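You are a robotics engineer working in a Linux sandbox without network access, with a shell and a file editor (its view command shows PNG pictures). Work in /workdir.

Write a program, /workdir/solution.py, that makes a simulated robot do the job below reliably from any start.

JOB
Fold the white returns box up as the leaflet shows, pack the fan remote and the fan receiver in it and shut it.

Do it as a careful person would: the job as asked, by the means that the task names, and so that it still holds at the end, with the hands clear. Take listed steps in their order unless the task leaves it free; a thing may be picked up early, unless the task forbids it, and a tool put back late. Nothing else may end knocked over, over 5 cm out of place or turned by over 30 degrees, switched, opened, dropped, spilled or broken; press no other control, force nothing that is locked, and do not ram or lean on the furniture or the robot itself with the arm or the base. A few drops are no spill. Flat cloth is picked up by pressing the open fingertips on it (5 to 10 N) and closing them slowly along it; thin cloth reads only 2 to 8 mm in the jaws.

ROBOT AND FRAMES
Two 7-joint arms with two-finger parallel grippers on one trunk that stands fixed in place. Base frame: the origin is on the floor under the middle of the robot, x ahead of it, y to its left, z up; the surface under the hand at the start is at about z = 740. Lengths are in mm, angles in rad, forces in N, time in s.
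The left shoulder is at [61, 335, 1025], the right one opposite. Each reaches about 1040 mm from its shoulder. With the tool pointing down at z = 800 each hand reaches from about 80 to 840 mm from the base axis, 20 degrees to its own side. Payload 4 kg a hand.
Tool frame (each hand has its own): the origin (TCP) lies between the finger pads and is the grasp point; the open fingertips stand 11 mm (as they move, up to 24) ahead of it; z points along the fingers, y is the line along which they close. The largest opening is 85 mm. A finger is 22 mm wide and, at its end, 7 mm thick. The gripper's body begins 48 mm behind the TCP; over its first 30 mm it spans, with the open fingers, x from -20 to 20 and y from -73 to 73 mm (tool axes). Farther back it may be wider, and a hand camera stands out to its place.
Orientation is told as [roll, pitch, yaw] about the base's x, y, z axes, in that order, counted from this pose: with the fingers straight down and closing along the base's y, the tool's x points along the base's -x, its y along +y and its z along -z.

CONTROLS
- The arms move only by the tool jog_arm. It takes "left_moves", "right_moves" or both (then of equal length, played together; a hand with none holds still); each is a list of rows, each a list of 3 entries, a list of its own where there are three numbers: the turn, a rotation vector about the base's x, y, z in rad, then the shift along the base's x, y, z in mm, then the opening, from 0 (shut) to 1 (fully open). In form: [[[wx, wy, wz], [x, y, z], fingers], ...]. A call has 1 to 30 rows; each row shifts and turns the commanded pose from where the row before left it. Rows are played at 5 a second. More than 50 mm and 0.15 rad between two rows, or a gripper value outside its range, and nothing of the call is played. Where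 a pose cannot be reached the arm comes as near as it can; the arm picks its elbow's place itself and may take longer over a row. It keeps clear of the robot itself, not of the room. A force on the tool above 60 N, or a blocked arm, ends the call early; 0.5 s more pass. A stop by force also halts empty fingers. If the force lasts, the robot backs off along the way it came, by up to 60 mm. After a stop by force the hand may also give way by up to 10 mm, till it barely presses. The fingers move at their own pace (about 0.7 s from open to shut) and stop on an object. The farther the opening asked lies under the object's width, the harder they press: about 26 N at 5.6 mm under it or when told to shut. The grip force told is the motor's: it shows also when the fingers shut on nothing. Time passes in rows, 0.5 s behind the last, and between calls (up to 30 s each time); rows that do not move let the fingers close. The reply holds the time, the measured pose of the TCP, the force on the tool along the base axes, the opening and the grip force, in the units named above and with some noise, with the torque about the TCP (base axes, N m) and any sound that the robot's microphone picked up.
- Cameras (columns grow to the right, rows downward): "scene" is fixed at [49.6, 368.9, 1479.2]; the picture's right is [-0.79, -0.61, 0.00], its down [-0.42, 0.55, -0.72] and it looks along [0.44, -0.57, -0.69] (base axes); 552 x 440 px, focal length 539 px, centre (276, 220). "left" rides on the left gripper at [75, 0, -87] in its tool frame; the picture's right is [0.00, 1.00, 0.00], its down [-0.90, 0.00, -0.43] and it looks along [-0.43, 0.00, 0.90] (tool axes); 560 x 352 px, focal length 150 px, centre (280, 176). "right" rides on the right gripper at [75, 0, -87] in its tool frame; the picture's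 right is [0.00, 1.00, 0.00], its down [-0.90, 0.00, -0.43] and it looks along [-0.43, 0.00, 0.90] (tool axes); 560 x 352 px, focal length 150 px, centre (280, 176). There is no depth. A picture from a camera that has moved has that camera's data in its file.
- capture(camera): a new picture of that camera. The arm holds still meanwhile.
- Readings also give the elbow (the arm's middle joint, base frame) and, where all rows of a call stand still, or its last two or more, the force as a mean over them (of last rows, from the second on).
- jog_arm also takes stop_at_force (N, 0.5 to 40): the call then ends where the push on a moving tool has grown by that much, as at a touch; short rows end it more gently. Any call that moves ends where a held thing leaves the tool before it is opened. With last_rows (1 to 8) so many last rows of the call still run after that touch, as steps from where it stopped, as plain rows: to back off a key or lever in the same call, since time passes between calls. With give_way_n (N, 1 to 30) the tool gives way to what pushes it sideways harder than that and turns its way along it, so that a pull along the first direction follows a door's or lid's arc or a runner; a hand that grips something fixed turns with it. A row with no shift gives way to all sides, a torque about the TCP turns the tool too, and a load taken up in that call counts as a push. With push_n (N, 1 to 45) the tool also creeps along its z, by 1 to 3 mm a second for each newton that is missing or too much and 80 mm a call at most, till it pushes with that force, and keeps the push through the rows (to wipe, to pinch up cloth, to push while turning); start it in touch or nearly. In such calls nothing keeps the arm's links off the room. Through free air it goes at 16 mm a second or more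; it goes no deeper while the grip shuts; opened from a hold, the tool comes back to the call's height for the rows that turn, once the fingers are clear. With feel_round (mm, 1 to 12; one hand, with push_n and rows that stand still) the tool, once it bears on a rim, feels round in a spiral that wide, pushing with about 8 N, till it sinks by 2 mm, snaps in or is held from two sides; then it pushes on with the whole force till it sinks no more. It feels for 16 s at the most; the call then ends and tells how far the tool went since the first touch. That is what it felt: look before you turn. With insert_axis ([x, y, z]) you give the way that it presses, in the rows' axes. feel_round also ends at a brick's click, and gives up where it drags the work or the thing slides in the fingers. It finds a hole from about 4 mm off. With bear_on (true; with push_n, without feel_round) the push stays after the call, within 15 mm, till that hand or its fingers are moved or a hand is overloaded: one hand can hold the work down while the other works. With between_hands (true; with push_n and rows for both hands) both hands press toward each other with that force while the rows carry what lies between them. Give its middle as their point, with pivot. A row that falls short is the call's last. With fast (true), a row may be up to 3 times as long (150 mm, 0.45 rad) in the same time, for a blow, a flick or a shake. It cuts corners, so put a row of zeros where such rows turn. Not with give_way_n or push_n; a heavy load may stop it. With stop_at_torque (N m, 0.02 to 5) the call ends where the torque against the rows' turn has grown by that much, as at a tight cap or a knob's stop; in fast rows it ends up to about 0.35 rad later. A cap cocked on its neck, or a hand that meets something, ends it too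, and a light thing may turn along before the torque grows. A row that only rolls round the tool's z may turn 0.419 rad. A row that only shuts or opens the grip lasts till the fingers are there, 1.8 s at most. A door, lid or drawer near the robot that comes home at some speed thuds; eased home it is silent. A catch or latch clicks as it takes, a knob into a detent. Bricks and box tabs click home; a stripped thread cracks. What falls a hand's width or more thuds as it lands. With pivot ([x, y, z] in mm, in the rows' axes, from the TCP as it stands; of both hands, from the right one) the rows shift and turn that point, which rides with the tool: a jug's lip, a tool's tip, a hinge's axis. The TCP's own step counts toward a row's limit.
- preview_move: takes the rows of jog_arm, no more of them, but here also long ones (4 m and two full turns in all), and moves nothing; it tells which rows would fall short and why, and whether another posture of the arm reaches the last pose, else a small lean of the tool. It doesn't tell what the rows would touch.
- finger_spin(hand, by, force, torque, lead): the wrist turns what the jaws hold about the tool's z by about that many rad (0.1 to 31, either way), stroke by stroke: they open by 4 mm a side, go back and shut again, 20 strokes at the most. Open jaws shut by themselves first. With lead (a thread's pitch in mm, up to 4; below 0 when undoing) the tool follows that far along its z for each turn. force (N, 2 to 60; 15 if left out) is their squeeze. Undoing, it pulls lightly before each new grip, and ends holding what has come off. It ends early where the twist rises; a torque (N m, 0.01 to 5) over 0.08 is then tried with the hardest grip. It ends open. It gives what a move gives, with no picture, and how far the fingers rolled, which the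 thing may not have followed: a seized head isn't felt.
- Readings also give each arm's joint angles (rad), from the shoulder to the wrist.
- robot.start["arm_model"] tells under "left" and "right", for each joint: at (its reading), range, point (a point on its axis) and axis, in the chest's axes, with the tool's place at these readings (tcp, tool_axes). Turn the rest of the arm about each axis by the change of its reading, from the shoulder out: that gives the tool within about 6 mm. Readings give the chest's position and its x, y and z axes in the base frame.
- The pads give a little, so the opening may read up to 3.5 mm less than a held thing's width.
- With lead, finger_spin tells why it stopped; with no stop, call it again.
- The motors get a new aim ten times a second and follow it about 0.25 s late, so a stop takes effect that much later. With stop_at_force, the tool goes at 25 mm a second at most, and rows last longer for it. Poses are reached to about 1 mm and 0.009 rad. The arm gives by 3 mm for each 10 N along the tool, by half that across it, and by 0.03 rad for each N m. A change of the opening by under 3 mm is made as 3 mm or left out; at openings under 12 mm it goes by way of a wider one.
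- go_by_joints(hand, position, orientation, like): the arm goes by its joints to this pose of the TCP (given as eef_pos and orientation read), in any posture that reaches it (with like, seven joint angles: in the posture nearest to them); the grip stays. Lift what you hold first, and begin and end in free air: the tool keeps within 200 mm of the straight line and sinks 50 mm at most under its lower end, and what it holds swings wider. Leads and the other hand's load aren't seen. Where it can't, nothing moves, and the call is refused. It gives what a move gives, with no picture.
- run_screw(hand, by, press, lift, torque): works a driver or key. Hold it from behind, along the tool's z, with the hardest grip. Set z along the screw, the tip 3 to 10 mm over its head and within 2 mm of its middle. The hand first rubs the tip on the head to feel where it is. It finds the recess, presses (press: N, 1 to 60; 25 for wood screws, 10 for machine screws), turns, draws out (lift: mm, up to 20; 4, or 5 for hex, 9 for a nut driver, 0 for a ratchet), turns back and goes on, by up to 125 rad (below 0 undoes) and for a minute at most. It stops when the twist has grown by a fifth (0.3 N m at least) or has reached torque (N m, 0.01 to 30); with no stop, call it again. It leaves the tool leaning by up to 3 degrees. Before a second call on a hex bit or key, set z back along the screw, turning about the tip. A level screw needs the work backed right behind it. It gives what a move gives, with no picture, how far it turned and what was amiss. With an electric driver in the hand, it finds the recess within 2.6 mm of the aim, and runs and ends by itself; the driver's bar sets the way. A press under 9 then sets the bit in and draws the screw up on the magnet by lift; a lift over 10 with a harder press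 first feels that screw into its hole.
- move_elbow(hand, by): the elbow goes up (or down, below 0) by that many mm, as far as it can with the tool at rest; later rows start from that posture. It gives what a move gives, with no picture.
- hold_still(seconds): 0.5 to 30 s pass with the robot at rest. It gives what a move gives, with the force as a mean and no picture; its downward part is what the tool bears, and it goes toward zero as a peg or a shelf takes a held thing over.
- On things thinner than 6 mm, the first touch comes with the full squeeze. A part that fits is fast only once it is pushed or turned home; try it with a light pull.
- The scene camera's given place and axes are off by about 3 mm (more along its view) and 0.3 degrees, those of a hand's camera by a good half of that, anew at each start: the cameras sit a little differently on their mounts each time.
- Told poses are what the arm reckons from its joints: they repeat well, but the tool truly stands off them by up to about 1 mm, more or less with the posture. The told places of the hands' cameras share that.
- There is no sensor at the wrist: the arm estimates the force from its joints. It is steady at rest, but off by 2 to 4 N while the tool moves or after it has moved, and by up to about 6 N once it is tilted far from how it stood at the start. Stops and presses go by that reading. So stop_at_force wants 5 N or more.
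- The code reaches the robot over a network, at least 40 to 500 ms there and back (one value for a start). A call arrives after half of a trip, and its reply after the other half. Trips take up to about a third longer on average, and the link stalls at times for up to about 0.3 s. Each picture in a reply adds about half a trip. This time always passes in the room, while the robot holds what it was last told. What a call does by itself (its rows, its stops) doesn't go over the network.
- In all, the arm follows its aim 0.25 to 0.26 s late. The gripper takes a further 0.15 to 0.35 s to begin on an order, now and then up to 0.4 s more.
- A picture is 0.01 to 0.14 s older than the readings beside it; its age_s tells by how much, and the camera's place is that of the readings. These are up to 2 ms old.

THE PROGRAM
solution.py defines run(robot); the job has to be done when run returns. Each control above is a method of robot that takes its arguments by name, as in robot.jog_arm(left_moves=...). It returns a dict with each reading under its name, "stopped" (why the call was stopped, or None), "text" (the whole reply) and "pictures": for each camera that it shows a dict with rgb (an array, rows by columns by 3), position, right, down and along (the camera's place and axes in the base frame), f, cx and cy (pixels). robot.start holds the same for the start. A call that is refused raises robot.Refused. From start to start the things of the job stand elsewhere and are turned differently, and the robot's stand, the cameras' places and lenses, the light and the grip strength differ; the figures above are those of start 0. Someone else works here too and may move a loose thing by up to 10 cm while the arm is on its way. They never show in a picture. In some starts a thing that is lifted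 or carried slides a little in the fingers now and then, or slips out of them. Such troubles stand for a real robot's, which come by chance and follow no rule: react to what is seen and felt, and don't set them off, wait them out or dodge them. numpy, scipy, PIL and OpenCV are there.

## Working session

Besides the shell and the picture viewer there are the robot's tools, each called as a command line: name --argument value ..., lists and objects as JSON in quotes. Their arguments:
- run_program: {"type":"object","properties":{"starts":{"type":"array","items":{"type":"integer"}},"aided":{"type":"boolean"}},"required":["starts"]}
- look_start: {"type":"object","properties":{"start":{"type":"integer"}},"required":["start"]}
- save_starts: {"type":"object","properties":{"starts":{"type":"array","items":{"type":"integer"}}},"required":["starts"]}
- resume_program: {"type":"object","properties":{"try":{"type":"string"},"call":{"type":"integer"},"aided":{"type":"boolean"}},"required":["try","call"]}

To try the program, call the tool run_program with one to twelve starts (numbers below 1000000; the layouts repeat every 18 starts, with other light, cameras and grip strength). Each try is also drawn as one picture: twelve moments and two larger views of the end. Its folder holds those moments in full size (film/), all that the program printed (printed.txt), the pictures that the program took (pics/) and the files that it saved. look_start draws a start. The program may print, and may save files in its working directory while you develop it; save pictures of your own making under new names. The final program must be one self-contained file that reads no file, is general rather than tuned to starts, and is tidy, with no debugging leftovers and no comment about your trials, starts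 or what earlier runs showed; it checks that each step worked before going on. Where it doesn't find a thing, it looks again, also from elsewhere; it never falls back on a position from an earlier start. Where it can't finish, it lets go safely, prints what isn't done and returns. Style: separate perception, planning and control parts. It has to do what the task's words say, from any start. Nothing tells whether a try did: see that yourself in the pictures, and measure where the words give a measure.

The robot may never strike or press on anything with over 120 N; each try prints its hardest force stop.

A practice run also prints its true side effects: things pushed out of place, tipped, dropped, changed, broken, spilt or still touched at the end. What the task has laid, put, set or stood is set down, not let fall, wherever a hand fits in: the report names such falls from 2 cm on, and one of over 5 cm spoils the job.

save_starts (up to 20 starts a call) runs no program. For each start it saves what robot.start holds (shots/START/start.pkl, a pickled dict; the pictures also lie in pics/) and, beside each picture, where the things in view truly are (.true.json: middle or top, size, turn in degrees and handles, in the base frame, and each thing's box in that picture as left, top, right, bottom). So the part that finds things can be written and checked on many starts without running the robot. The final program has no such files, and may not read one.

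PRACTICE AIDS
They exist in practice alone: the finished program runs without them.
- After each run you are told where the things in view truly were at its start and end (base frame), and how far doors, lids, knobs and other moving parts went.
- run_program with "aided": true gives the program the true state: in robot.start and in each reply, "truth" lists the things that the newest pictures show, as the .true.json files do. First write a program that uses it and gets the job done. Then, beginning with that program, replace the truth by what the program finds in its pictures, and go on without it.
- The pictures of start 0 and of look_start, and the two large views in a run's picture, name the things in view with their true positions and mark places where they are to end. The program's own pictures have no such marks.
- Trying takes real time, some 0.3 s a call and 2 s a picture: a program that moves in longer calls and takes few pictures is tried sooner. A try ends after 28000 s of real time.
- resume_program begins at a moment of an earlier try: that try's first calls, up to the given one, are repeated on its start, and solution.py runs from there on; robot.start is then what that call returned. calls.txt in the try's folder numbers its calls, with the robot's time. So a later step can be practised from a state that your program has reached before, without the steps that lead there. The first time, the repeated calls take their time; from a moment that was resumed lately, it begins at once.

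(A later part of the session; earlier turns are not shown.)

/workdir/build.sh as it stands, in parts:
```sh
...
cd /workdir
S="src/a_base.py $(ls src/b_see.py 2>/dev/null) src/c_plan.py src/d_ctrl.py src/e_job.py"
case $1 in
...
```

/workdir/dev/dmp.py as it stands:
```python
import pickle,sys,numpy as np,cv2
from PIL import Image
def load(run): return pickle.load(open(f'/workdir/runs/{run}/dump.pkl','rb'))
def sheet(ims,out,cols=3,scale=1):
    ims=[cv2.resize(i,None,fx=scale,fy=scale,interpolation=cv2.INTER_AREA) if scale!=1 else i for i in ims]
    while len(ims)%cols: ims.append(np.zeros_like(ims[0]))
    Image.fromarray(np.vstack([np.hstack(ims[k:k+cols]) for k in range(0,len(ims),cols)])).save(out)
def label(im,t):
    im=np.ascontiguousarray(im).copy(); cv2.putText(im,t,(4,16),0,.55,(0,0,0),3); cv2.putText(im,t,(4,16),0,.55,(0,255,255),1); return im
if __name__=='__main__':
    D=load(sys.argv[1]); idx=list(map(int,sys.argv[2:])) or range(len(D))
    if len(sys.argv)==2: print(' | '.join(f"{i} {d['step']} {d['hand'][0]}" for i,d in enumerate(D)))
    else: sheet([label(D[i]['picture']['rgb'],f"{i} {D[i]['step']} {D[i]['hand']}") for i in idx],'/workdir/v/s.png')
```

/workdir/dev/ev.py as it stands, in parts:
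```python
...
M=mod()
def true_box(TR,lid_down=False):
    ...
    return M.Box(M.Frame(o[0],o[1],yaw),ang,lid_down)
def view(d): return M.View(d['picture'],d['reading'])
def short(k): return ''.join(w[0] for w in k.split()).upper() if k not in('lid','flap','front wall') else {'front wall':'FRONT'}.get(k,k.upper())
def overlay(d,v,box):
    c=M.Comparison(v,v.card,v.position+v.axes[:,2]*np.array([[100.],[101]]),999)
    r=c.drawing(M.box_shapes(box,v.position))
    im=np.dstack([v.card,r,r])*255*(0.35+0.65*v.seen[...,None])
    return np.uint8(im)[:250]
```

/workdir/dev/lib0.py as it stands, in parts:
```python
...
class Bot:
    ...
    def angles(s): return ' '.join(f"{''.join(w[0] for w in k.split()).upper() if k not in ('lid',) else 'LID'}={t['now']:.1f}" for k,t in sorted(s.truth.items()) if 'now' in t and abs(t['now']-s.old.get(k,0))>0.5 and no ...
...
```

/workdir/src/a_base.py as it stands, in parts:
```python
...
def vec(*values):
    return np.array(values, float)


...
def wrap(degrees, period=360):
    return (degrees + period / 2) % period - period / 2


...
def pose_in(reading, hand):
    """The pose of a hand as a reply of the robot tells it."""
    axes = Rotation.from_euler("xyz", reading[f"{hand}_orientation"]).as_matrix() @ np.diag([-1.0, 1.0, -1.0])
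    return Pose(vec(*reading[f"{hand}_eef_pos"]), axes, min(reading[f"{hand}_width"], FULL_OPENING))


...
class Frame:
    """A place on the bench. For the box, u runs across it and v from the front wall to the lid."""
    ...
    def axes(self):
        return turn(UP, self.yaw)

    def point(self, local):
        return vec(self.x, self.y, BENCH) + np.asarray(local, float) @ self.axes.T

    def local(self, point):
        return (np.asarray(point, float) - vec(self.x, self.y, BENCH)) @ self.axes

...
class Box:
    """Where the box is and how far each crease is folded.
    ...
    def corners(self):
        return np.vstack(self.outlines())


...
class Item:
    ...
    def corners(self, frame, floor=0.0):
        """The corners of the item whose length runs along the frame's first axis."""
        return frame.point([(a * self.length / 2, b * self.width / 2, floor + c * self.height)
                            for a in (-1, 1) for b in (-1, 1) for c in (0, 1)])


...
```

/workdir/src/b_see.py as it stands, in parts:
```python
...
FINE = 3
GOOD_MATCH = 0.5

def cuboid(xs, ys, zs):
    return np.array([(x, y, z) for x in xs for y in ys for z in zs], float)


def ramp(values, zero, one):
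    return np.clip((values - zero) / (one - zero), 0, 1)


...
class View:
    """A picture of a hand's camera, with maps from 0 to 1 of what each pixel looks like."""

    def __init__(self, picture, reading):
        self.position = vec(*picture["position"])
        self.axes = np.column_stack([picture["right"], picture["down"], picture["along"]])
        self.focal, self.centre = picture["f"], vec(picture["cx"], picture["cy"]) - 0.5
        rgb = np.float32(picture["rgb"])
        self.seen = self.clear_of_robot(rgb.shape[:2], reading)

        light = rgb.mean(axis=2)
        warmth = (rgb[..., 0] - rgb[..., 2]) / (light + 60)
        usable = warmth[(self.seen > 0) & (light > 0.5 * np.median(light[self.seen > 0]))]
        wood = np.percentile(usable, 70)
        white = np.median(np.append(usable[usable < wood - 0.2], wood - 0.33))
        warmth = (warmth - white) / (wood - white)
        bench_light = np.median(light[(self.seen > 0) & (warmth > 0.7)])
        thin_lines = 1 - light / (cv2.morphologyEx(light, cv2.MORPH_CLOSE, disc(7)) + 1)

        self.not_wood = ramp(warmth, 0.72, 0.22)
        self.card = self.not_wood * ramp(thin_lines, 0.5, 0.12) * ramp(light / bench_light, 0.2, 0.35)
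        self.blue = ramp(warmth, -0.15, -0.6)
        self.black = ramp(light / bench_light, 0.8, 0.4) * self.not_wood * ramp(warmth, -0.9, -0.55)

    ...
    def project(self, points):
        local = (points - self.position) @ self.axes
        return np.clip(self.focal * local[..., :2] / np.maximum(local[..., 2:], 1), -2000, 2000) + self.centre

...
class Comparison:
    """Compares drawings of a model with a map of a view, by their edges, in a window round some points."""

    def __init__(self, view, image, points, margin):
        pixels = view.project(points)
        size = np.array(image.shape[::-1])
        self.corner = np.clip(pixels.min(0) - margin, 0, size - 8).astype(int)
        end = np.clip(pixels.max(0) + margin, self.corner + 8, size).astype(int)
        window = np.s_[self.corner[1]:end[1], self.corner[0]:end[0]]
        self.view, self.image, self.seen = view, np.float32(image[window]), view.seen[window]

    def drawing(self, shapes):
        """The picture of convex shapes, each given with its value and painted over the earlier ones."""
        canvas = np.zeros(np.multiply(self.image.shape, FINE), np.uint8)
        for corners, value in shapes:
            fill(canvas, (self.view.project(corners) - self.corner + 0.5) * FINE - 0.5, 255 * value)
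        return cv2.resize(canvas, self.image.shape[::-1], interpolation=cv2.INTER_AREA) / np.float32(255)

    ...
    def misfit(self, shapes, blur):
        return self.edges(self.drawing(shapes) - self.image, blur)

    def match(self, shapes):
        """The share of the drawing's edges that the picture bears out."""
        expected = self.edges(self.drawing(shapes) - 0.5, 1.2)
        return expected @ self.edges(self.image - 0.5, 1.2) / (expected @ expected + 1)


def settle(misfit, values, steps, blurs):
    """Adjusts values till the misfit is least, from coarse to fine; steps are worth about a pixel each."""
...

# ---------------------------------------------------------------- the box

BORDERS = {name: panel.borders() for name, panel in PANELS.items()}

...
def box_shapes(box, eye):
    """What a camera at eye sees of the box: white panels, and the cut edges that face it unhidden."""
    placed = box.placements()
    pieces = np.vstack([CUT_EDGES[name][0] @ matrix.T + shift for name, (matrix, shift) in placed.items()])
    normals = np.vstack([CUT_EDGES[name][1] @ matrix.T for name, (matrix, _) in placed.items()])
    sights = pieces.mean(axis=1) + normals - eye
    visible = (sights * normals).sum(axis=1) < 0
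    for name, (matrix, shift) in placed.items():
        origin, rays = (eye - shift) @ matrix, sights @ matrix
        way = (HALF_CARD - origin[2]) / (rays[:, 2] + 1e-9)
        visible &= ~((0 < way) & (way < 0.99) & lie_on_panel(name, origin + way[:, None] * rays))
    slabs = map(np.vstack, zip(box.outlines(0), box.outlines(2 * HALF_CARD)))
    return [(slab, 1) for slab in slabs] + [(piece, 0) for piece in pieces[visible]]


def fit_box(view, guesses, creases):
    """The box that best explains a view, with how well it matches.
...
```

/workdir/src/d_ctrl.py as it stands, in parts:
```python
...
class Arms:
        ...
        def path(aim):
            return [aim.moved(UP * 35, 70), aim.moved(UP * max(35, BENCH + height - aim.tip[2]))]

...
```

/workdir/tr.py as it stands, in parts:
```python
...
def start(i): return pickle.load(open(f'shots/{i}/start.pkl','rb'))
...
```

View /workdir/v/s.png

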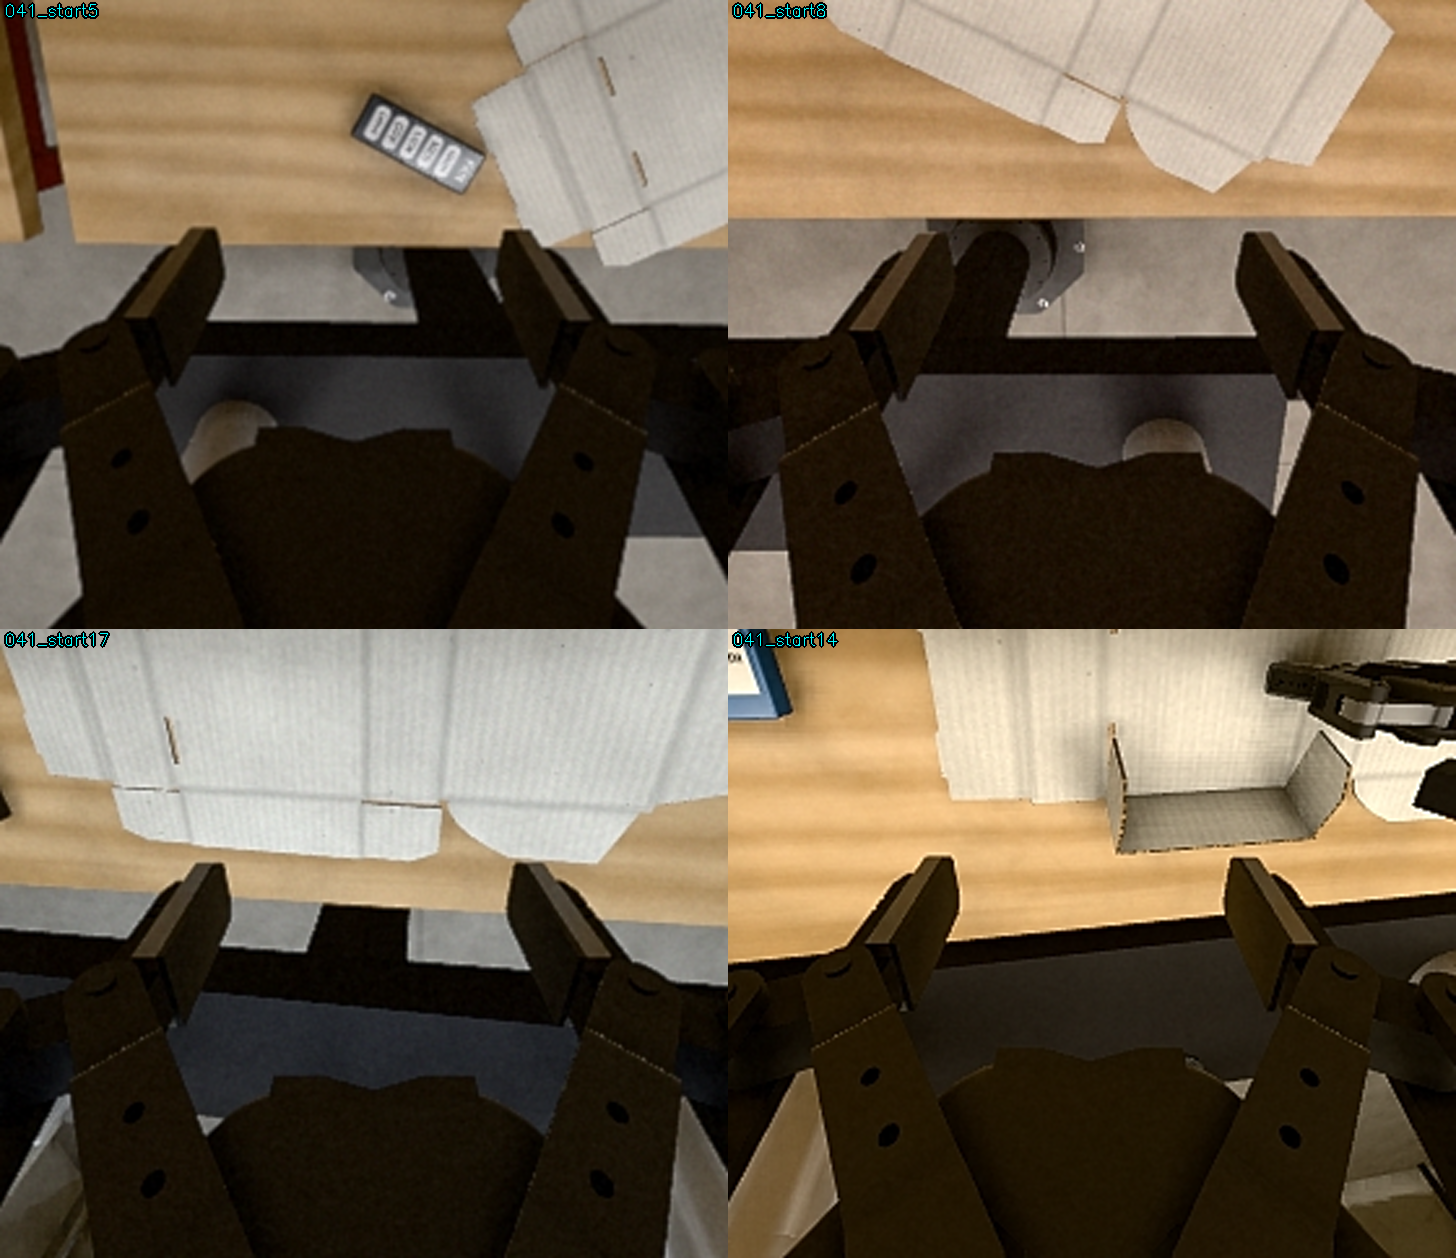

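```bash
cd /workdir && ls runs/039_start4 runs/040_start2; cd dev; OMP_NUM_THREADS=1 OPENBLAS_NUM_THREADS=1 python3 v4.py 041_start{5,8,17,14,3,6} 039_start{4,9}
```

```text
runs/039_start4:
calls.txt
dump.pkl
film
film.png
pics
printed.txt
solution.py
state_0.pkl
state_104.pkl
state_111.pkl
state_116.pkl
state_145.pkl
state_159.pkl
state_3.pkl
state_36.pkl
state_45.pkl
state_59.pkl
state_67.pkl
state_72.pkl
state_77.pkl
state_89.pkl
state_94.pkl
state_99.pkl

runs/040_start2:
calls.txt
film
film.png
log.txt
pics
printed.txt
solution.py
041_start5 left n9 f150.0 cost0 1050.1 | [-0.21  0.24  0.63] cost 982.0 | [ 2.05  2.2   0.14  0.26 -0.33 -0.45] cost 903.7 cam [ 75.9   0.4 -87.3]
041_start5 right n13 f150.0 cost0 1913.7 | [ 0.37 -3.24  3.05] cost 1130.6 | [ 2.24 -1.    3.56  0.46 -0.36 -0.04] cost 1026.7 cam [ 75.   -0.1 -88.1]
041_start8 left n9 f150.0 cost0 2467.4 | [3.36 3.38 3.01] cost 1017.3 | [ 3.44  3.25  2.88  0.   -0.07  0.11] cost 1004.9 cam [ 74.4  -0.7 -86.9]
041_start8 right n9 f150.0 cost0 1950.9 | [-0.92 -0.96  4.98] cost 907.3 | [-0.45  1.2   5.68  0.47 -0.1   0.02] cost 876.1 cam [ 74.4  -0.1 -88.2]
041_start17 left n9 f150.0 cost0 1113.9 | [-0.16 -0.96  2.46] cost 824.7 | [ 0.08 -0.97  2.27 -0.06 -0.01 -0.13] cost 816.7 cam [ 76.2  -0.6 -87.2]
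041_start17 right n10 f150.0 cost0 1957.3 | [-2.32 -0.38  4.2 ] cost 952.5 | [-1.26  0.67  4.65  0.23 -0.23  0.07] cost 884.5 cam [ 75.1  -0.5 -87.9]
041_start14 left n9 f150.0 cost0 1334.3 | [ 1.2   1.8  -1.53] cost 843.2 | [ 2.79  2.63 -2.06  0.07 -0.26 -0.25] cost 806.4 cam [ 76.1  -0.3 -87.2]
041_start14 right n15 f150.0 cost0 1278.1 | [-1.68  1.3  -1.11] cost 954.2 | [-0.67  1.54 -1.06  0.04 -0.19  0.02] cost 913.5 cam [ 75.7  -0.5 -88.1]
041_start3 left n9 f150.0 cost0 1049.5 | [ 0.76  0.36 -1.57] cost 755.5 | [ 2.45  1.6  -2.    0.12 -0.21 -0.37] cost 697.3 cam [ 74.9  -0.7 -86.8]
041_start3 right n15 f150.0 cost0 2884.3 | [0.21 0.72 6.45] cost 984.7 | [-0.22  2.3   6.97  0.34  0.04  0.11] cost 946.3 cam [ 75.2  -0.5 -87.3]
041_start6 left n9 f150.0 cost0 1443.9 | [-1.7  -0.55  2.71] cost 883.9 | [ 0.89  0.36  1.61 -0.03 -0.4  -0.47] cost 783.9 cam [ 75.1   0.8 -86.7]
041_start6 right n13 f150.0 cost0 1100.7 | [-0.06  1.   -1.45] cost 960.4 | [ 0.38  1.74 -1.14  0.17  0.06 -0.32] cost 840.0 cam [ 75.2  -0.2 -87.7]
039_start4 left n6 f150.0 cost0 838.4 | [ 1.5   1.99 -0.29] cost 481.5 | [ 1.87  3.02  0.01  0.24 -0.08 -0.02] cost 480.3 cam [ 75.1  -0.8 -87.4]
039_start4 right n10 f150.0 cost0 1792.1 | [0.47 1.56 2.03] cost 903.0 | [ 2.19  2.59  2.13  0.2  -0.29 -0.06] cost 849.2 cam [ 75.2  -0.7 -87.9]
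039_start9 left n6 f150.0 cost0 332.1 | [-0.41  0.77 -1.32] cost 299.4 | [ 0.15  3.01 -0.9   0.54 -0.25  0.21] cost 275.7 cam [ 74.6   0.5 -86.7]
039_start9 right n10 f150.0 cost0 1196.3 | [-0.96  1.09 -3.21] cost 682.9 | [ 0.77  0.49 -3.62 -0.13 -0.38  0.14] cost 543.7 cam [ 74.9   0.3 -87.7]
```

```bash
cd /workdir/dev; cat > v5.py <<'EOF'
from ev import *
D=load('041_start17'); ims=[]
for hand in('left','right'):
    ds=[d for d in D if d['hand']==hand]
    print([round(d['reading'][hand+'_width'],1) for d in ds])
    ds=[d for d in ds if d['reading'][hand+'_width']>84]
    a=np.max([d['picture']['rgb'] for d in ds],0)
    k=9; x0,y0=190,190
    im=cv2.resize(a[y0:250,x0:370],None,fx=k,fy=k,interpolation=cv2.INTER_NEAREST)
    d=ds[5]; v=view(d); P=M.pose_in(d['reading'],hand)
    v.position=v.position+v.axes@{'left':(-.16,-.96,2.46),'right':(-2.32,-.38,4.2)}[hand]
    for s in(-1,1):
        c=M.cuboid((-11,11),s*M.vec(42.5,49.5),(11,-26.5)); p=(v.project(P.position+c@P.axes.T)-(x0,y0)+.5)*k
        for q in p: cv2.circle(im,tuple(map(int,q)),2,(255,0,0),-1)
    ims.append(im)
sheet(ims,'/workdir/v/s.png',1)
EOF
python3 v5.py
```

```text
[85.1, 85.1, 85.1, 85.1, 85.1, 84.7, 84.7, 85.1, 85.1, 84.7, 84.7, 84.7, 84.7, 85.1, 85.1, 85.1, 85.1, 85.1, 85.1, 85.1, 85.1, 85.1, 85.1]
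[85.1, 85.1, 84.7, 84.7, 84.7, 84.7, 84.7, 84.7, 85.1, 85.1, 84.7, 84.7, 85.1, 85.1, 84.7, 84.7, 84.7, 85.1, 85.1, 85.1, 85.1, 85.1, 85.1]
```

View /workdir/v/s.png

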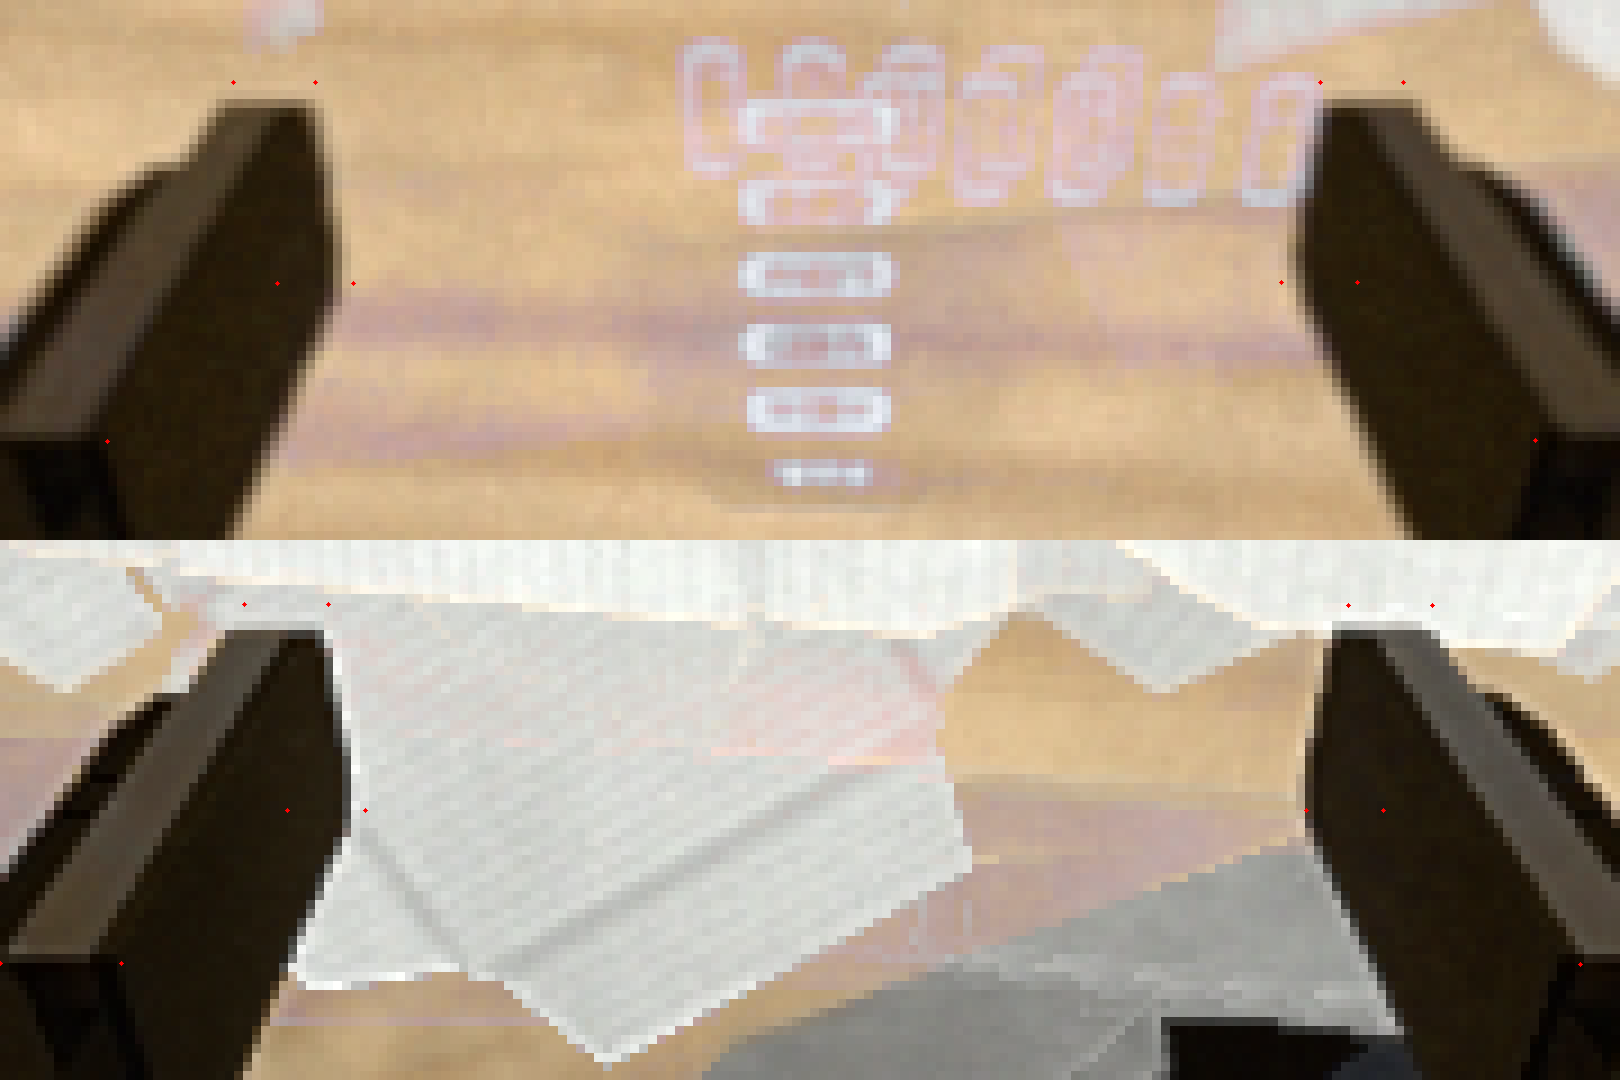

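```bash
cd /workdir/dev; cat > v6.py <<'EOF'
from ev import *
sys.path.insert(0,'/workdir')
from tr import start
REF={('041_start5','left'):(-.21,.24,.63),('041_start5','right'):(.37,-3.24,3.05),('041_start8','left'):(3.36,3.38,3.01),('041_start8','right'):(-.92,-.96,4.98),
('041_start17','left'):(-.16,-.96,2.46),('041_start17','right'):(-2.32,-.38,4.2),('041_start14','left'):(1.2,1.8,-1.53),('041_start14','right'):(-1.68,1.3,-1.11),
('041_start3','left'):(.76,.36,-1.57),('041_start3','right'):(.21,.72,6.45),('041_start6','left'):(-1.7,-.55,2.71),('041_start6','right'):(-.06,1,-1.45),
('039_start4','left'):(1.5,1.99,-.29),('039_start4','right'):(.47,1.56,2.03),('039_start9','left'):(-.41,.77,-1.32),('039_start9','right'):(-.96,1.09,-3.21)}
def cal(pic,reading,hand,light,G=(42.5,7.5,8,11)):
    v=M.View(pic,reading); P=M.pose_in(reading,hand); v.seen=np.ones_like(v.seen)
    w,t,z,h=G
    parts=[M.cuboid((-h,h),s*M.vec(w,w+t),(z,-30)) for s in(-1,1)]+[M.cuboid((-7.5,7.5),s*M.vec(w,w+13),(z-7,-30)) for s in(-1,1)]
    shapes=[(P.position+p@P.axes.T,1) for p in parts]
    tips=P.position+M.cuboid((-11,11),(-52,52),(8,))@P.axes.T
    c=M.Comparison(v,-light,tips,9); c.image=1+c.image/np.percentile(-c.image,70); c.image=np.clip(c.image,0,1)
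    p0=v.position.copy()
    def mis(x,b): v.position=p0+v.axes@x; return c.misfit(shapes,b)
    x=M.settle(mis,np.zeros(3),[.8,.8,1.5],(3,2,1,1)); v.position=p0+v.axes@x
    return x,c.match(shapes),c,shapes
E={k:[] for k in 'abcd'}; ims=[]
for (run,hand),ref in REF.items():
    D=[d for d in load(run) if d['hand']==hand and d['reading'][hand+'_width']>84]; st=start(int(run.split('start')[1]))
    L=lambda p:np.float32(p['rgb']).mean(2)
    a=L(st['pictures'][hand]); b=L(D[0]['picture']); s=f'{run} {hand:5s} {np.array(ref)}'
    for k,l in zip('abcd',(a,b,np.maximum(a,b),np.max([L(d['picture']) for d in D],0))):
        x,m,c,sh=cal(D[0]['picture'],D[0]['reading'],hand,l); E[k].append(x-ref); s+=f' | {(x-ref).round(1)} {m:.2f}'
        if k=='c': r=c.drawing(sh); ims.append(cv2.resize(np.uint8(np.dstack([c.image,r,r])*255),(720,170),interpolation=cv2.INTER_NEAREST))
    print(s)
for k in E: print(k,np.median(E[k],0).round(2),np.std(E[k],0).round(2))
sheet(ims,'/workdir/v/s.png',2)
EOF
python3 v6.py
```

```text
Traceback (most recent call last):
  File "/workdir/dev/v6.py", line 21, in <module>
    D=[d for d in load(run) if d['hand']==hand and d['reading'][hand+'_width']>84]; st=start(int(run.split('start')[1]))
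                                                                                       ~~~~~^^^^^^^^^^^^^^^^^^^^^^^^^^^^
  File "/workdir/tr.py", line 8, in start
    def start(i): return pickle.load(open(f'shots/{i}/start.pkl','rb'))
                                     ~~~~^^^^^^^^^^^^^^^^^^^^^^^^^^^^^
FileNotFoundError: [Errno 2] No such file or directory: 'shots/5/start.pkl'
```

View /workdir/v/s.png

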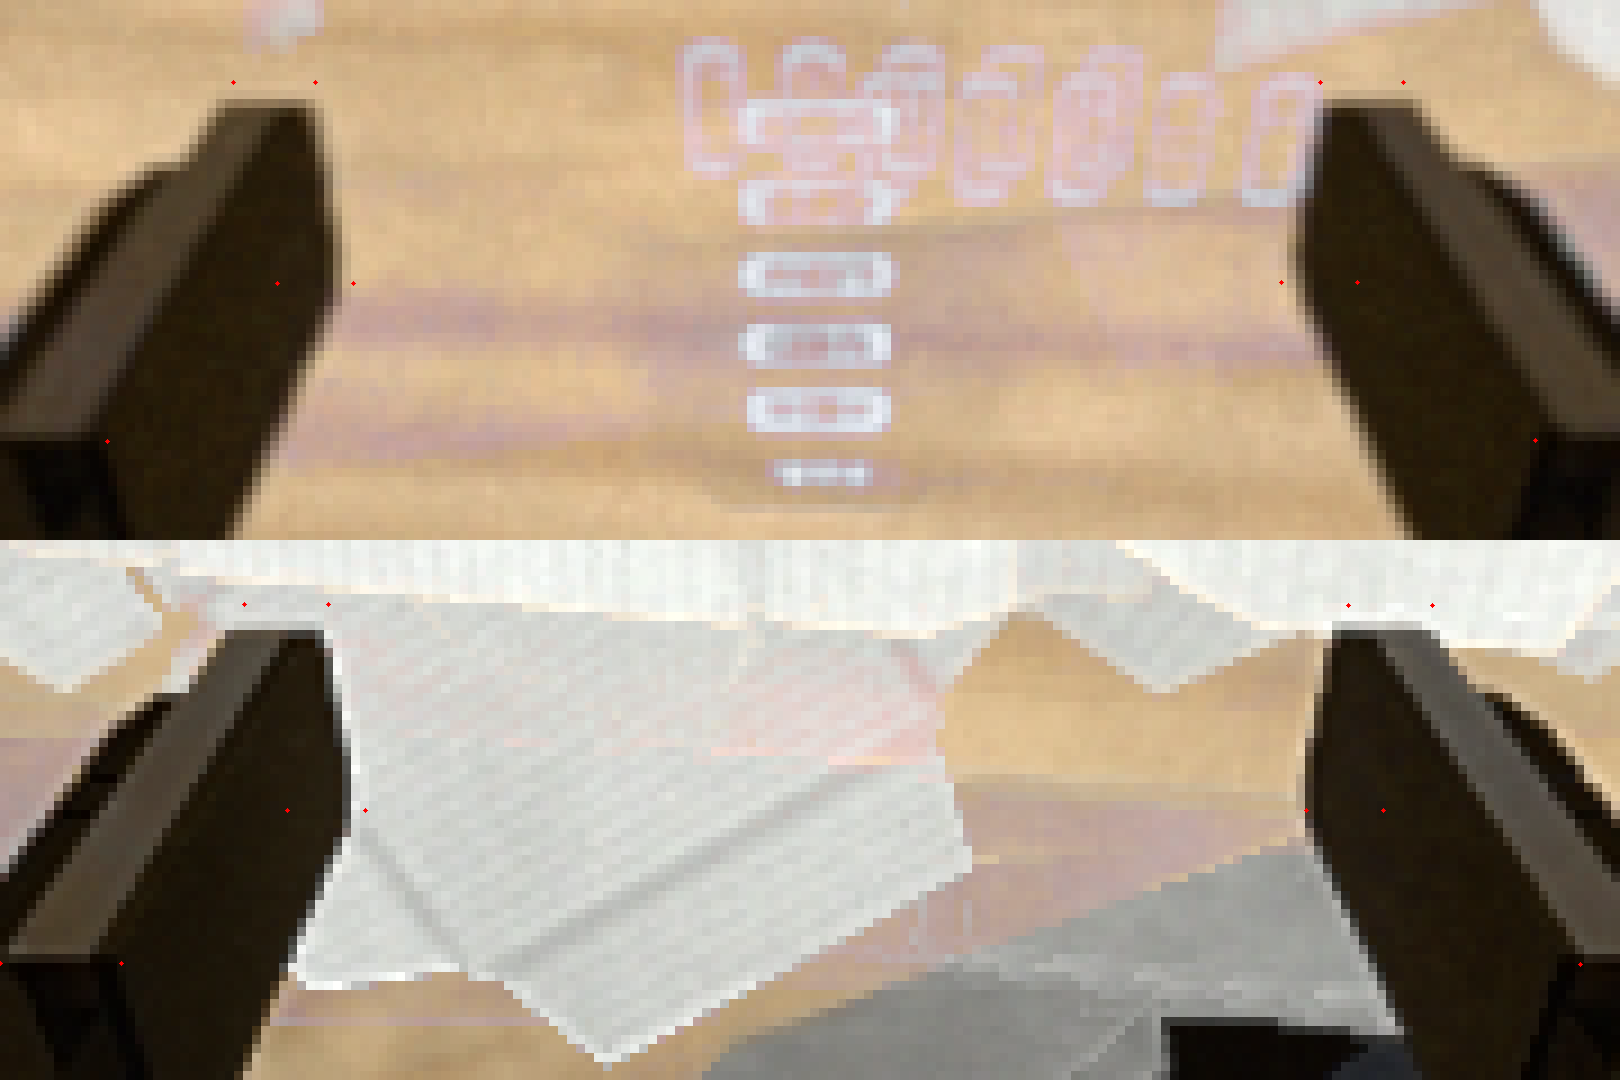

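```bash
cd /workdir; sed -i "s#f'shots/#f'/workdir/shots/#g" tr.py; cd dev; python3 v6.py
```

```text
041_start5 left  [-0.21  0.24  0.63] | [ 1.3  1.9 -1.1] 0.48 | [ 1.   1.4 -1.1] 0.49 | [ 1.3  1.8 -1.2] 0.49 | [ 1.1  1.2 -1.8] 0.60
041_start5 right [ 0.37 -3.24  3.05] | [ 0.3  1.9 -1.9] 0.42 | [ 0.3  1.1 -2.6] 0.52 | [ 0.4  1.4 -2.3] 0.49 | [ 0.3  1.4 -2.4] 0.57
041_start8 left  [3.36 3.38 3.01] | [-0.9 -1.7 -1.2] 0.53 | [-1.1 -1.7 -1.1] 0.49 | [-0.9 -1.6 -1.2] 0.54 | [-1.  -1.7 -1.6] 0.59
041_start8 right [-0.92 -0.96  4.98] | [ 0.5  0.7 -0.9] 0.50 | [ 0.3  0.6 -1.2] 0.36 | [ 0.5  0.9 -0.9] 0.49 | [ 0.5  0.6 -0.9] 0.52
041_start17 left  [-0.16 -0.96  2.46] | [-0.1  0.2 -1. ] 0.48 | [-0.4  0.2  0. ] 0.47 | [-0.1  0.3 -0.9] 0.47 | [-0.1  0.  -1.2] 0.57
041_start17 right [-2.32 -0.38  4.2 ] | [ 1.2 -0.1 -2. ] 0.51 | [ 1.1 -0.2 -2.1] 0.59 | [ 1.1 -0.1 -1.9] 0.55 | [ 1.2 -0.2 -2.1] 0.58
041_start14 left  [ 1.2   1.8  -1.53] | [-0.8 -0.  -1.6] 0.51 | [-0.7 -0.4 -1.5] 0.66 | [-0.7 -0.3 -1.4] 0.63 | [-0.7 -0.4 -1.5] 0.66
041_start14 right [-1.68  1.3  -1.11] | [ 0.8 -0.4 -1.4] 0.52 | [ 0.9 -0.7 -1.9] 0.62 | [ 0.9 -0.7 -1.6] 0.60 | [ 0.9 -0.5 -1.9] 0.61
041_start3 left  [ 0.76  0.36 -1.57] | [ 0.5  0.6 -1.4] 0.52 | [ 0.3  0.  -2. ] 0.63 | [ 0.4  0.3 -1.5] 0.58 | [ 0.4  0.1 -1.8] 0.65
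041_start3 right [0.21 0.72 6.45] | [-1.  -0.7 -2.2] 0.43 | [-1.  -1.2 -2.5] 0.51 | [-0.9 -1.1 -2.3] 0.47 | [-1.  -1.1 -2.4] 0.52
041_start6 left  [-1.7  -0.55  2.71] | [ 1.  -0.2 -2.3] 0.54 | [ 1.2 -0.5 -2.5] 0.66 | [ 1.2 -0.2 -2.2] 0.58 | [ 1.1 -0.5 -2.6] 0.64
041_start6 right [-0.06  1.   -1.45] | [ 0.7  1.6 -2. ] 0.63 | [ 0.7  1.3 -1.5] 0.69 | [ 0.8  1.6 -1.7] 0.68 | [ 0.8  1.4 -1.6] 0.67
039_start4 left  [ 1.5   1.99 -0.29] | [-0.7 -1.  -1.1] 0.53 | [-0.8 -1.2 -1.1] 0.63 | [-0.6 -1.2 -0.9] 0.59 | [-0.7 -1.5 -1.1] 0.62
039_start4 right [0.47 1.56 2.03] | [ 1.   0.4 -1.7] 0.47 | [ 0.9 -0.1 -2.5] 0.53 | [ 1.  -0.1 -2. ] 0.54 | [ 0.9 -0.  -2.2] 0.53
039_start9 left  [-0.41  0.77 -1.32] | [-1.1 -1.2 -0.8] 0.43 | [-0.9 -1.5 -0.9] 0.57 | [-0.9 -1.4 -0.7] 0.49 | [-0.9 -1.8 -0.9] 0.57
039_start9 right [-0.96  1.09 -3.21] | [-0.3 -0.2 -2.2] 0.53 | [-0.2 -0.4 -2.2] 0.57 | [-0.2 -0.4 -2.2] 0.54 | [-0.2 -0.4 -2.3] 0.57
a [ 0.41 -0.06 -1.51] [0.83 1.02 0.5 ]
b [ 0.32 -0.28 -1.72] [0.81 0.94 0.73]
c [ 0.36 -0.16 -1.59] [0.8  1.02 0.54]
d [ 0.37 -0.31 -1.76] [0.79 0.98 0.53]
```

```bash
cd /workdir; python3 - <<'EOF'
p='src/b_see.py'; s=open(p).read()
s=s.replace('''    def __init__(self, picture, reading):
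        self.position = vec(*picture["position"])
        self.axes = np.column_stack([picture["right"], picture["down"], picture["along"]])
''','''    def __init__(self, picture, reading, mount_error=(0, 0, 0)):
        self.axes = np.column_stack([picture["right"], picture["down"], picture["along"]])
        self.position = vec(*picture["position"]) + self.axes @ mount_error
''')
s=s.replace('''# ---------------------------------------------------------------- the box

BORDERS''','''def measure_mount_error(pictures, reading, hand):
    """How far a camera sits off its told place, in its own axes, from how it sees its open fingers.

    The reading goes with the last picture. The other pictures only add a brighter background.
    """
    view, pose = View(pictures[-1], reading), pose_in(reading, hand)
    view.seen[:], told = 1, view.position
    pads = [cuboid((-11.7, 10.3), side * vec(42.5, 50), (9.4, -30)) for side in (-1, 1)]
    backs = [cuboid((-8.2, 6.8), side * vec(42.5, 55.5), (2.4, -30)) for side in (-1, 1)]
    fingers = [(pose.position + part @ pose.axes.T, 0) for part in pads + backs]
    light = np.max([picture["rgb"].mean(axis=2) for picture in pictures], axis=0)
    comparison = Comparison(view, light, pose.position + cuboid((-11, 11), (-52, 52), (9,)) @ pose.axes.T, 9, backdrop=1)
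    comparison.image = ramp(comparison.image, 0, np.percentile(comparison.image, 70))

    def misfit(error, blur):
        view.position = told + view.axes @ error
        return comparison.misfit(fingers, blur)

    error = settle(misfit, (0, 0, 0), (0.8, 0.8, 1.5), (3, 2, 1, 1))
    view.position = told + view.axes @ error
    return error if comparison.match(fingers) > GOOD_MATCH else None


# ---------------------------------------------------------------- the box

BORDERS''')
s=s.replace('''    def __init__(self, view, image, points, margin):''','''    def __init__(self, view, image, points, margin, backdrop=0):''')
s=s.replace('''        self.view, self.image, self.seen = view, np.float32(image[window]), view.seen[window]
''','''        self.view, self.image, self.seen = view, np.float32(image[window]), view.seen[window]
        self.backdrop = backdrop
''')
s=s.replace("canvas = np.zeros(np.multiply(self.image.shape, FINE), np.uint8)","canvas = np.full(np.multiply(self.image.shape, FINE), 255 * self.backdrop, np.uint8)")
s=s.replace("GOOD_MATCH = 0.5","GOOD_MATCH = 0.35")
s=s.replace("(way < 0.99)","(way < 0.998)")
open(p,'w').write(s)
p='dev/ev.py'; s=open(p).read()
s=s.replace("def view(d): return M.View(d['picture'],d['reading'])",'''def view(d): return M.View(d['picture'],d['reading'],d.get('mount',(0,0,0)))
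_load=load
def load(run):
    D=_load(run)
    if 'mount' not in D[-1]:
        st=pickle.load(open(f"/workdir/shots/{int(run.split('start')[1])}/start.pkl",'rb'))
        for h in M.HANDS:
            d=[d for d in D if d['hand']==h][0]; e=M.measure_mount_error([st['pictures'][h],d['picture']],d['reading'],h)
            for d in D:
                if d['hand']==h: d['mount']=e
    return D''')
open(p,'w').write(s)
EOF
cat > dev/v3.py <<'EOF'
from ev import *
import sys,collections
from multiprocessing import Pool
cv2.setNumThreads(1)
def one(a):
    run,i=a; d=DD[run][i]
    if 'guess' not in d: return None
    f,ang,ld=d['guess']; tb=true_box(d['truth'],ld)
    if tb is None: return None
    free=[k for k in d['free'] if k!='wall top']
    t=time.process_time(); v=view(d); b,m=M.fit_box(v,[M.Box(M.Frame(*f),ang,ld)],free); t=time.process_time()-t
    e=tb.frame.local(b.frame.point((0,0,0)))
    ge=tb.frame.local(M.Frame(*f).point((0,0,0)))
    return run,i,d['step'][:16]+' '+d['hand'][0]+' '+','.join(map(short,free)),np.hypot(*ge[:2]),e[0],e[1],M.wrap(b.frame.yaw-tb.frame.yaw),m,[b.angles[k]-tb.angles[k] for k in free]
runs=sys.argv[1:]
DD={r:load(r) for r in runs}
R=collections.defaultdict(list)
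with Pool(2) as p:
    for r in p.imap(one,[(r,i) for r in runs for i in range(len(DD[r]))]):
        if r and r[7]<0.3: print('LOST',r[:3],np.round(r[3:8],2))
        elif r: R[r[2]].append(r)
for k,rs in R.items():
    a=np.array([list(r[4:8])+r[8] for r in rs])
    print(f'{k:38s} n{len(rs):2d}',' '.join(f'{n}{m:5.1f}±{s:3.1f}({x:3.1f})' for n,m,s,x in zip('uvy',a.mean(0),a.std(0),np.abs(a).max(0))),f'm{a[:,3].min():.2f}',' '.join(f'{m:.0f}±{s:.0f}' for m,s in zip(a.mean(0)[4:],a.std(0)[4:])))
EOF
cd dev;  OMP_NUM_THREADS=1 OPENBLAS_NUM_THREADS=1 python3 v3.py 041_start{5,8,17,14,3,6} 039_start{4,9}
```

```text
LOST ('041_start8', 5, 'lay_ready  r ') [5.741e+01 5.692e+01 5.270e+00 1.250e+01 4.000e-02]
LOST ('041_start17', 7, 'lay_ready  r ') [94.7  98.05 24.77 35.04 -0.  ]
LOST ('041_start17', 9, 'lay_ready  r ') [53.25 43.35  4.72 10.28  0.07]
LOST ('041_start3', 41, 'pack fan remote l ') [21.76  7.31  7.32 -7.73  0.12]
LOST ('039_start4', 23, 'inner_wall  l ') [21.45 -0.77  4.92 -0.29  0.26]
LOST ('039_start4', 27, 'inner_wall  l ') [ 43.42 -34.57  37.14  -2.44   0.07]
lay_ready  r                           n31 u  0.5±0.9(2.4) v  0.8±0.7(2.0) y  0.2±0.1(0.4) m0.72 
side far r                             n16 u  0.5±0.9(2.1) v  0.9±0.7(1.6) y  0.2±0.2(0.4) m0.70 
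side far r FS                          n 8 u -0.4±1.1(1.9) v  0.9±0.7(1.5) y -0.0±0.2(0.3) m0.72 0±0
side near r NS                         n 8 u -0.1±0.9(1.7) v  0.9±0.8(1.8) y  0.0±0.2(0.4) m0.77 1±1
ear far back r FBE,FS                  n 8 u -0.1±1.1(1.7) v  0.5±0.8(1.4) y  0.1±0.1(0.3) m0.78 1±1 0±0
ear near back r NBE,NS                 n 8 u  0.1±0.9(1.3) v  0.2±0.7(1.4) y  0.1±0.2(0.4) m0.73 1±0 1±1
ear far front l                        n16 u -0.2±0.6(1.2) v -0.4±0.9(1.7) y  0.1±0.1(0.4) m0.65 
ear far front l FFE,FS                 n 8 u -0.5±0.8(1.5) v -0.3±0.8(1.2) y -0.0±0.2(0.4) m0.66 -0±0 0±0
ear near front l NFE,NS                n 8 u -0.2±0.7(1.1) v -0.5±0.7(1.1) y -0.0±0.1(0.3) m0.66 0±0 1±1
upright far l FS                       n 8 u -0.6±0.9(1.9) v -0.2±0.7(1.0) y  0.0±0.2(0.4) m0.66 0±0
upright near l NS                      n 8 u -0.4±0.7(1.2) v -0.2±0.8(1.1) y  0.0±0.2(0.4) m0.69 1±0
front_wall  l FRONT,IW                 n13 u -0.4±0.8(1.4) v -1.0±1.0(2.8) y -0.1±0.2(0.4) m0.65 1±2 -6±4
inner_wall  l FRONT,IW,FS,NS           n 6 u -0.8±0.9(2.0) v  1.9±1.8(4.4) y -0.2±0.2(0.4) m0.45 -2±1 -6±1 1±0 1±0
back_wall  r                           n12 u -0.2±0.9(2.0) v  0.7±0.7(1.7) y -0.1±0.2(0.5) m0.72 
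back_wall  r BW,FLAP                   n 6 u -0.2±0.9(1.7) v  1.4±1.0(2.6) y -0.1±0.2(0.5) m0.67 2±1 2±2
wing far r                             n12 u  0.0±0.9(1.9) v  0.6±0.6(1.3) y -0.1±0.2(0.6) m0.63 
wing far r FW                          n 6 u  0.5±0.8(1.6) v  0.6±0.5(1.5) y  0.0±0.2(0.4) m0.65 -1±1
wing near r NW                         n 6 u  0.3±1.0(1.5) v  0.6±0.4(1.2) y  0.1±0.2(0.4) m0.65 -0±1
flap  r FLAP                           n 6 u -0.4±2.1(4.9) v  0.1±0.7(1.3) y -0.1±0.5(1.1) m0.47 -1±1
pack fan receive l BW                  n 6 u -0.3±0.7(1.2) v  0.3±0.6(1.2) y -0.2±0.2(0.3) m0.67 2±1
pack fan receive l                     n 6 u -0.4±0.7(1.5) v  0.4±0.8(1.6) y -0.2±0.1(0.3) m0.66 
pack fan remote l                      n 5 u -0.4±0.8(1.3) v  0.4±0.9(1.6) y -0.1±0.1(0.3) m0.66 
shut  l BW,LID,FLAP                    n10 u  1.2±1.3(3.5) v  5.7±2.5(8.7) y -0.3±0.3(1.0) m0.44 6±2 -5±5 -23±10
inner_wall  l                          n10 u -0.8±0.1(1.0) v  0.5±2.0(4.7) y  0.1±0.1(0.2) m0.31 
```

```bash
cd /workdir/dev; cat > v7.py <<'EOF'
from ev import *
import sys,collections
from multiprocessing import Pool
cv2.setNumThreads(1)
def one(a):
    run,i=a; d=DD[run][i]; rng=np.random.default_rng(i+1000*int(run.split('start')[1]))
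    if 'guess' not in d or d['step'].startswith('shut'): return None
    f,ang,ld=d['guess']; tb=true_box(d['truth'],ld)
    if tb is None: return None
    free=[k for k in d['free'] if k!='wall top']
    f=np.array([tb.frame.x,tb.frame.y,tb.frame.yaw])+rng.normal(0,1,3)*(S,S,S/4)
    t=time.process_time(); v=view(d); b,m=M.fit_box(v,[M.Box(M.Frame(*f),ang,ld)],free); t=time.process_time()-t
    e=tb.frame.local(b.frame.point((0,0,0))); ge=tb.frame.local(M.Frame(*f).point((0,0,0)))
    mt=M.Comparison(v,v.card,tb.corners(),45).match(M.box_shapes(tb,v.position))
    return run,i,d['step'][:16]+' '+d['hand'][0],np.hypot(*ge[:2]),e[0],e[1],M.wrap(b.frame.yaw-tb.frame.yaw),m,mt,t,' '.join(f'{short(k)}={b.angles[k]:.0f}/{tb.angles[k]:.0f}' for k in free),max([abs(b.angles[k]-tb.angles[k]) for k in free]+[0])
S=float(sys.argv[1]); runs=sys.argv[2:]
DD={r:load(r) for r in runs}
T=[]
with Pool(2) as p:
    for r in p.imap(one,[(r,i) for r in runs for i in range(len(DD[r]))]):
        if not r: continue
        T.append(r[9])
        if r[7]<0.55 or np.hypot(r[4],r[5])>3 or r[11]>9: print(*r[:3],np.round(r[3:9],2),r[10])
print(len(T),np.mean(T))
EOF
OMP_NUM_THREADS=1 OPENBLAS_NUM_THREADS=1 python3 v7.py 7 041_start{5,8,17,14,3,6} 039_start{4,9}
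```

```text
041_start5 21 front_wall  l [19.78  0.93 -0.99 -0.4   0.65  0.6 ] FRONT=48/46 IW=39/56
041_start5 22 inner_wall  l [10.24  0.73  3.16 -0.38  0.59  0.45] FRONT=87/90 IW=89/94 FS=90/89 NS=90/89
041_start8 26 inner_wall  l [10.41 -1.62  1.47  0.33  0.51  0.42] FRONT=88/90 IW=89/94 FS=90/89 NS=90/89
041_start8 40 pack fan remote l [14.24 -3.11  0.82  2.54  0.19  0.49] 
041_start17 26 front_wall  l [ 1.028e+01  2.000e-02 -3.000e-01  1.000e-02  6.700e-01  6.700e-01] FRONT=4/0 IW=12/25
041_start17 28 inner_wall  l [ 1.23 -0.26  2.92 -0.2   0.53  0.5 ] FRONT=88/90 IW=89/95 FS=90/89 NS=90/89
041_start14 25 inner_wall  l [10.8  -0.74  3.34 -0.05  0.45  0.49] FRONT=89/90 IW=89/94 FS=90/89 NS=90/89
041_start14 33 flap  r [ 2.41 -5.97  1.17 -1.38  0.45  0.58] FLAP=55/54
041_start6 21 front_wall  l [ 3.18 -0.83 -0.75 -0.32  0.71  0.68] FRONT=45/46 IW=45/57
041_start6 30 flap  r [13.67 11.51 -6.43  2.76  0.47  0.64] FLAP=39/53
039_start4 23 inner_wall  l [10.92 -0.79  4.05 -0.31  0.24  0.59] 
039_start4 25 inner_wall  l [12.49 -0.64  4.39 -0.03  0.31  0.75] 
039_start9 23 inner_wall  l [10.63 -0.97  4.82 -0.03  0.49  0.65] 
227 0.5275225430132158
```

```bash
cd /workdir/dev; cat > v8.py <<'EOF'
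from ev import *
ims=[]
for run,i in (('041_start5',-2),('041_start5',-1),('041_start8',-2),('041_start8',-1),('041_start14',33),('041_start6',30)):
    d=load(run)[i]; v=view(d); b=true_box(d['truth'],d['guess'][2])
    ims+=[label(d['picture']['rgb'][:250,80:480],run+' '+d['step']),overlay(d,v,b)[:,80:480]]
sheet(ims,'/workdir/v/s.png',4,1.2)
EOF
python3 v8.py
```

```text
(no output)
```

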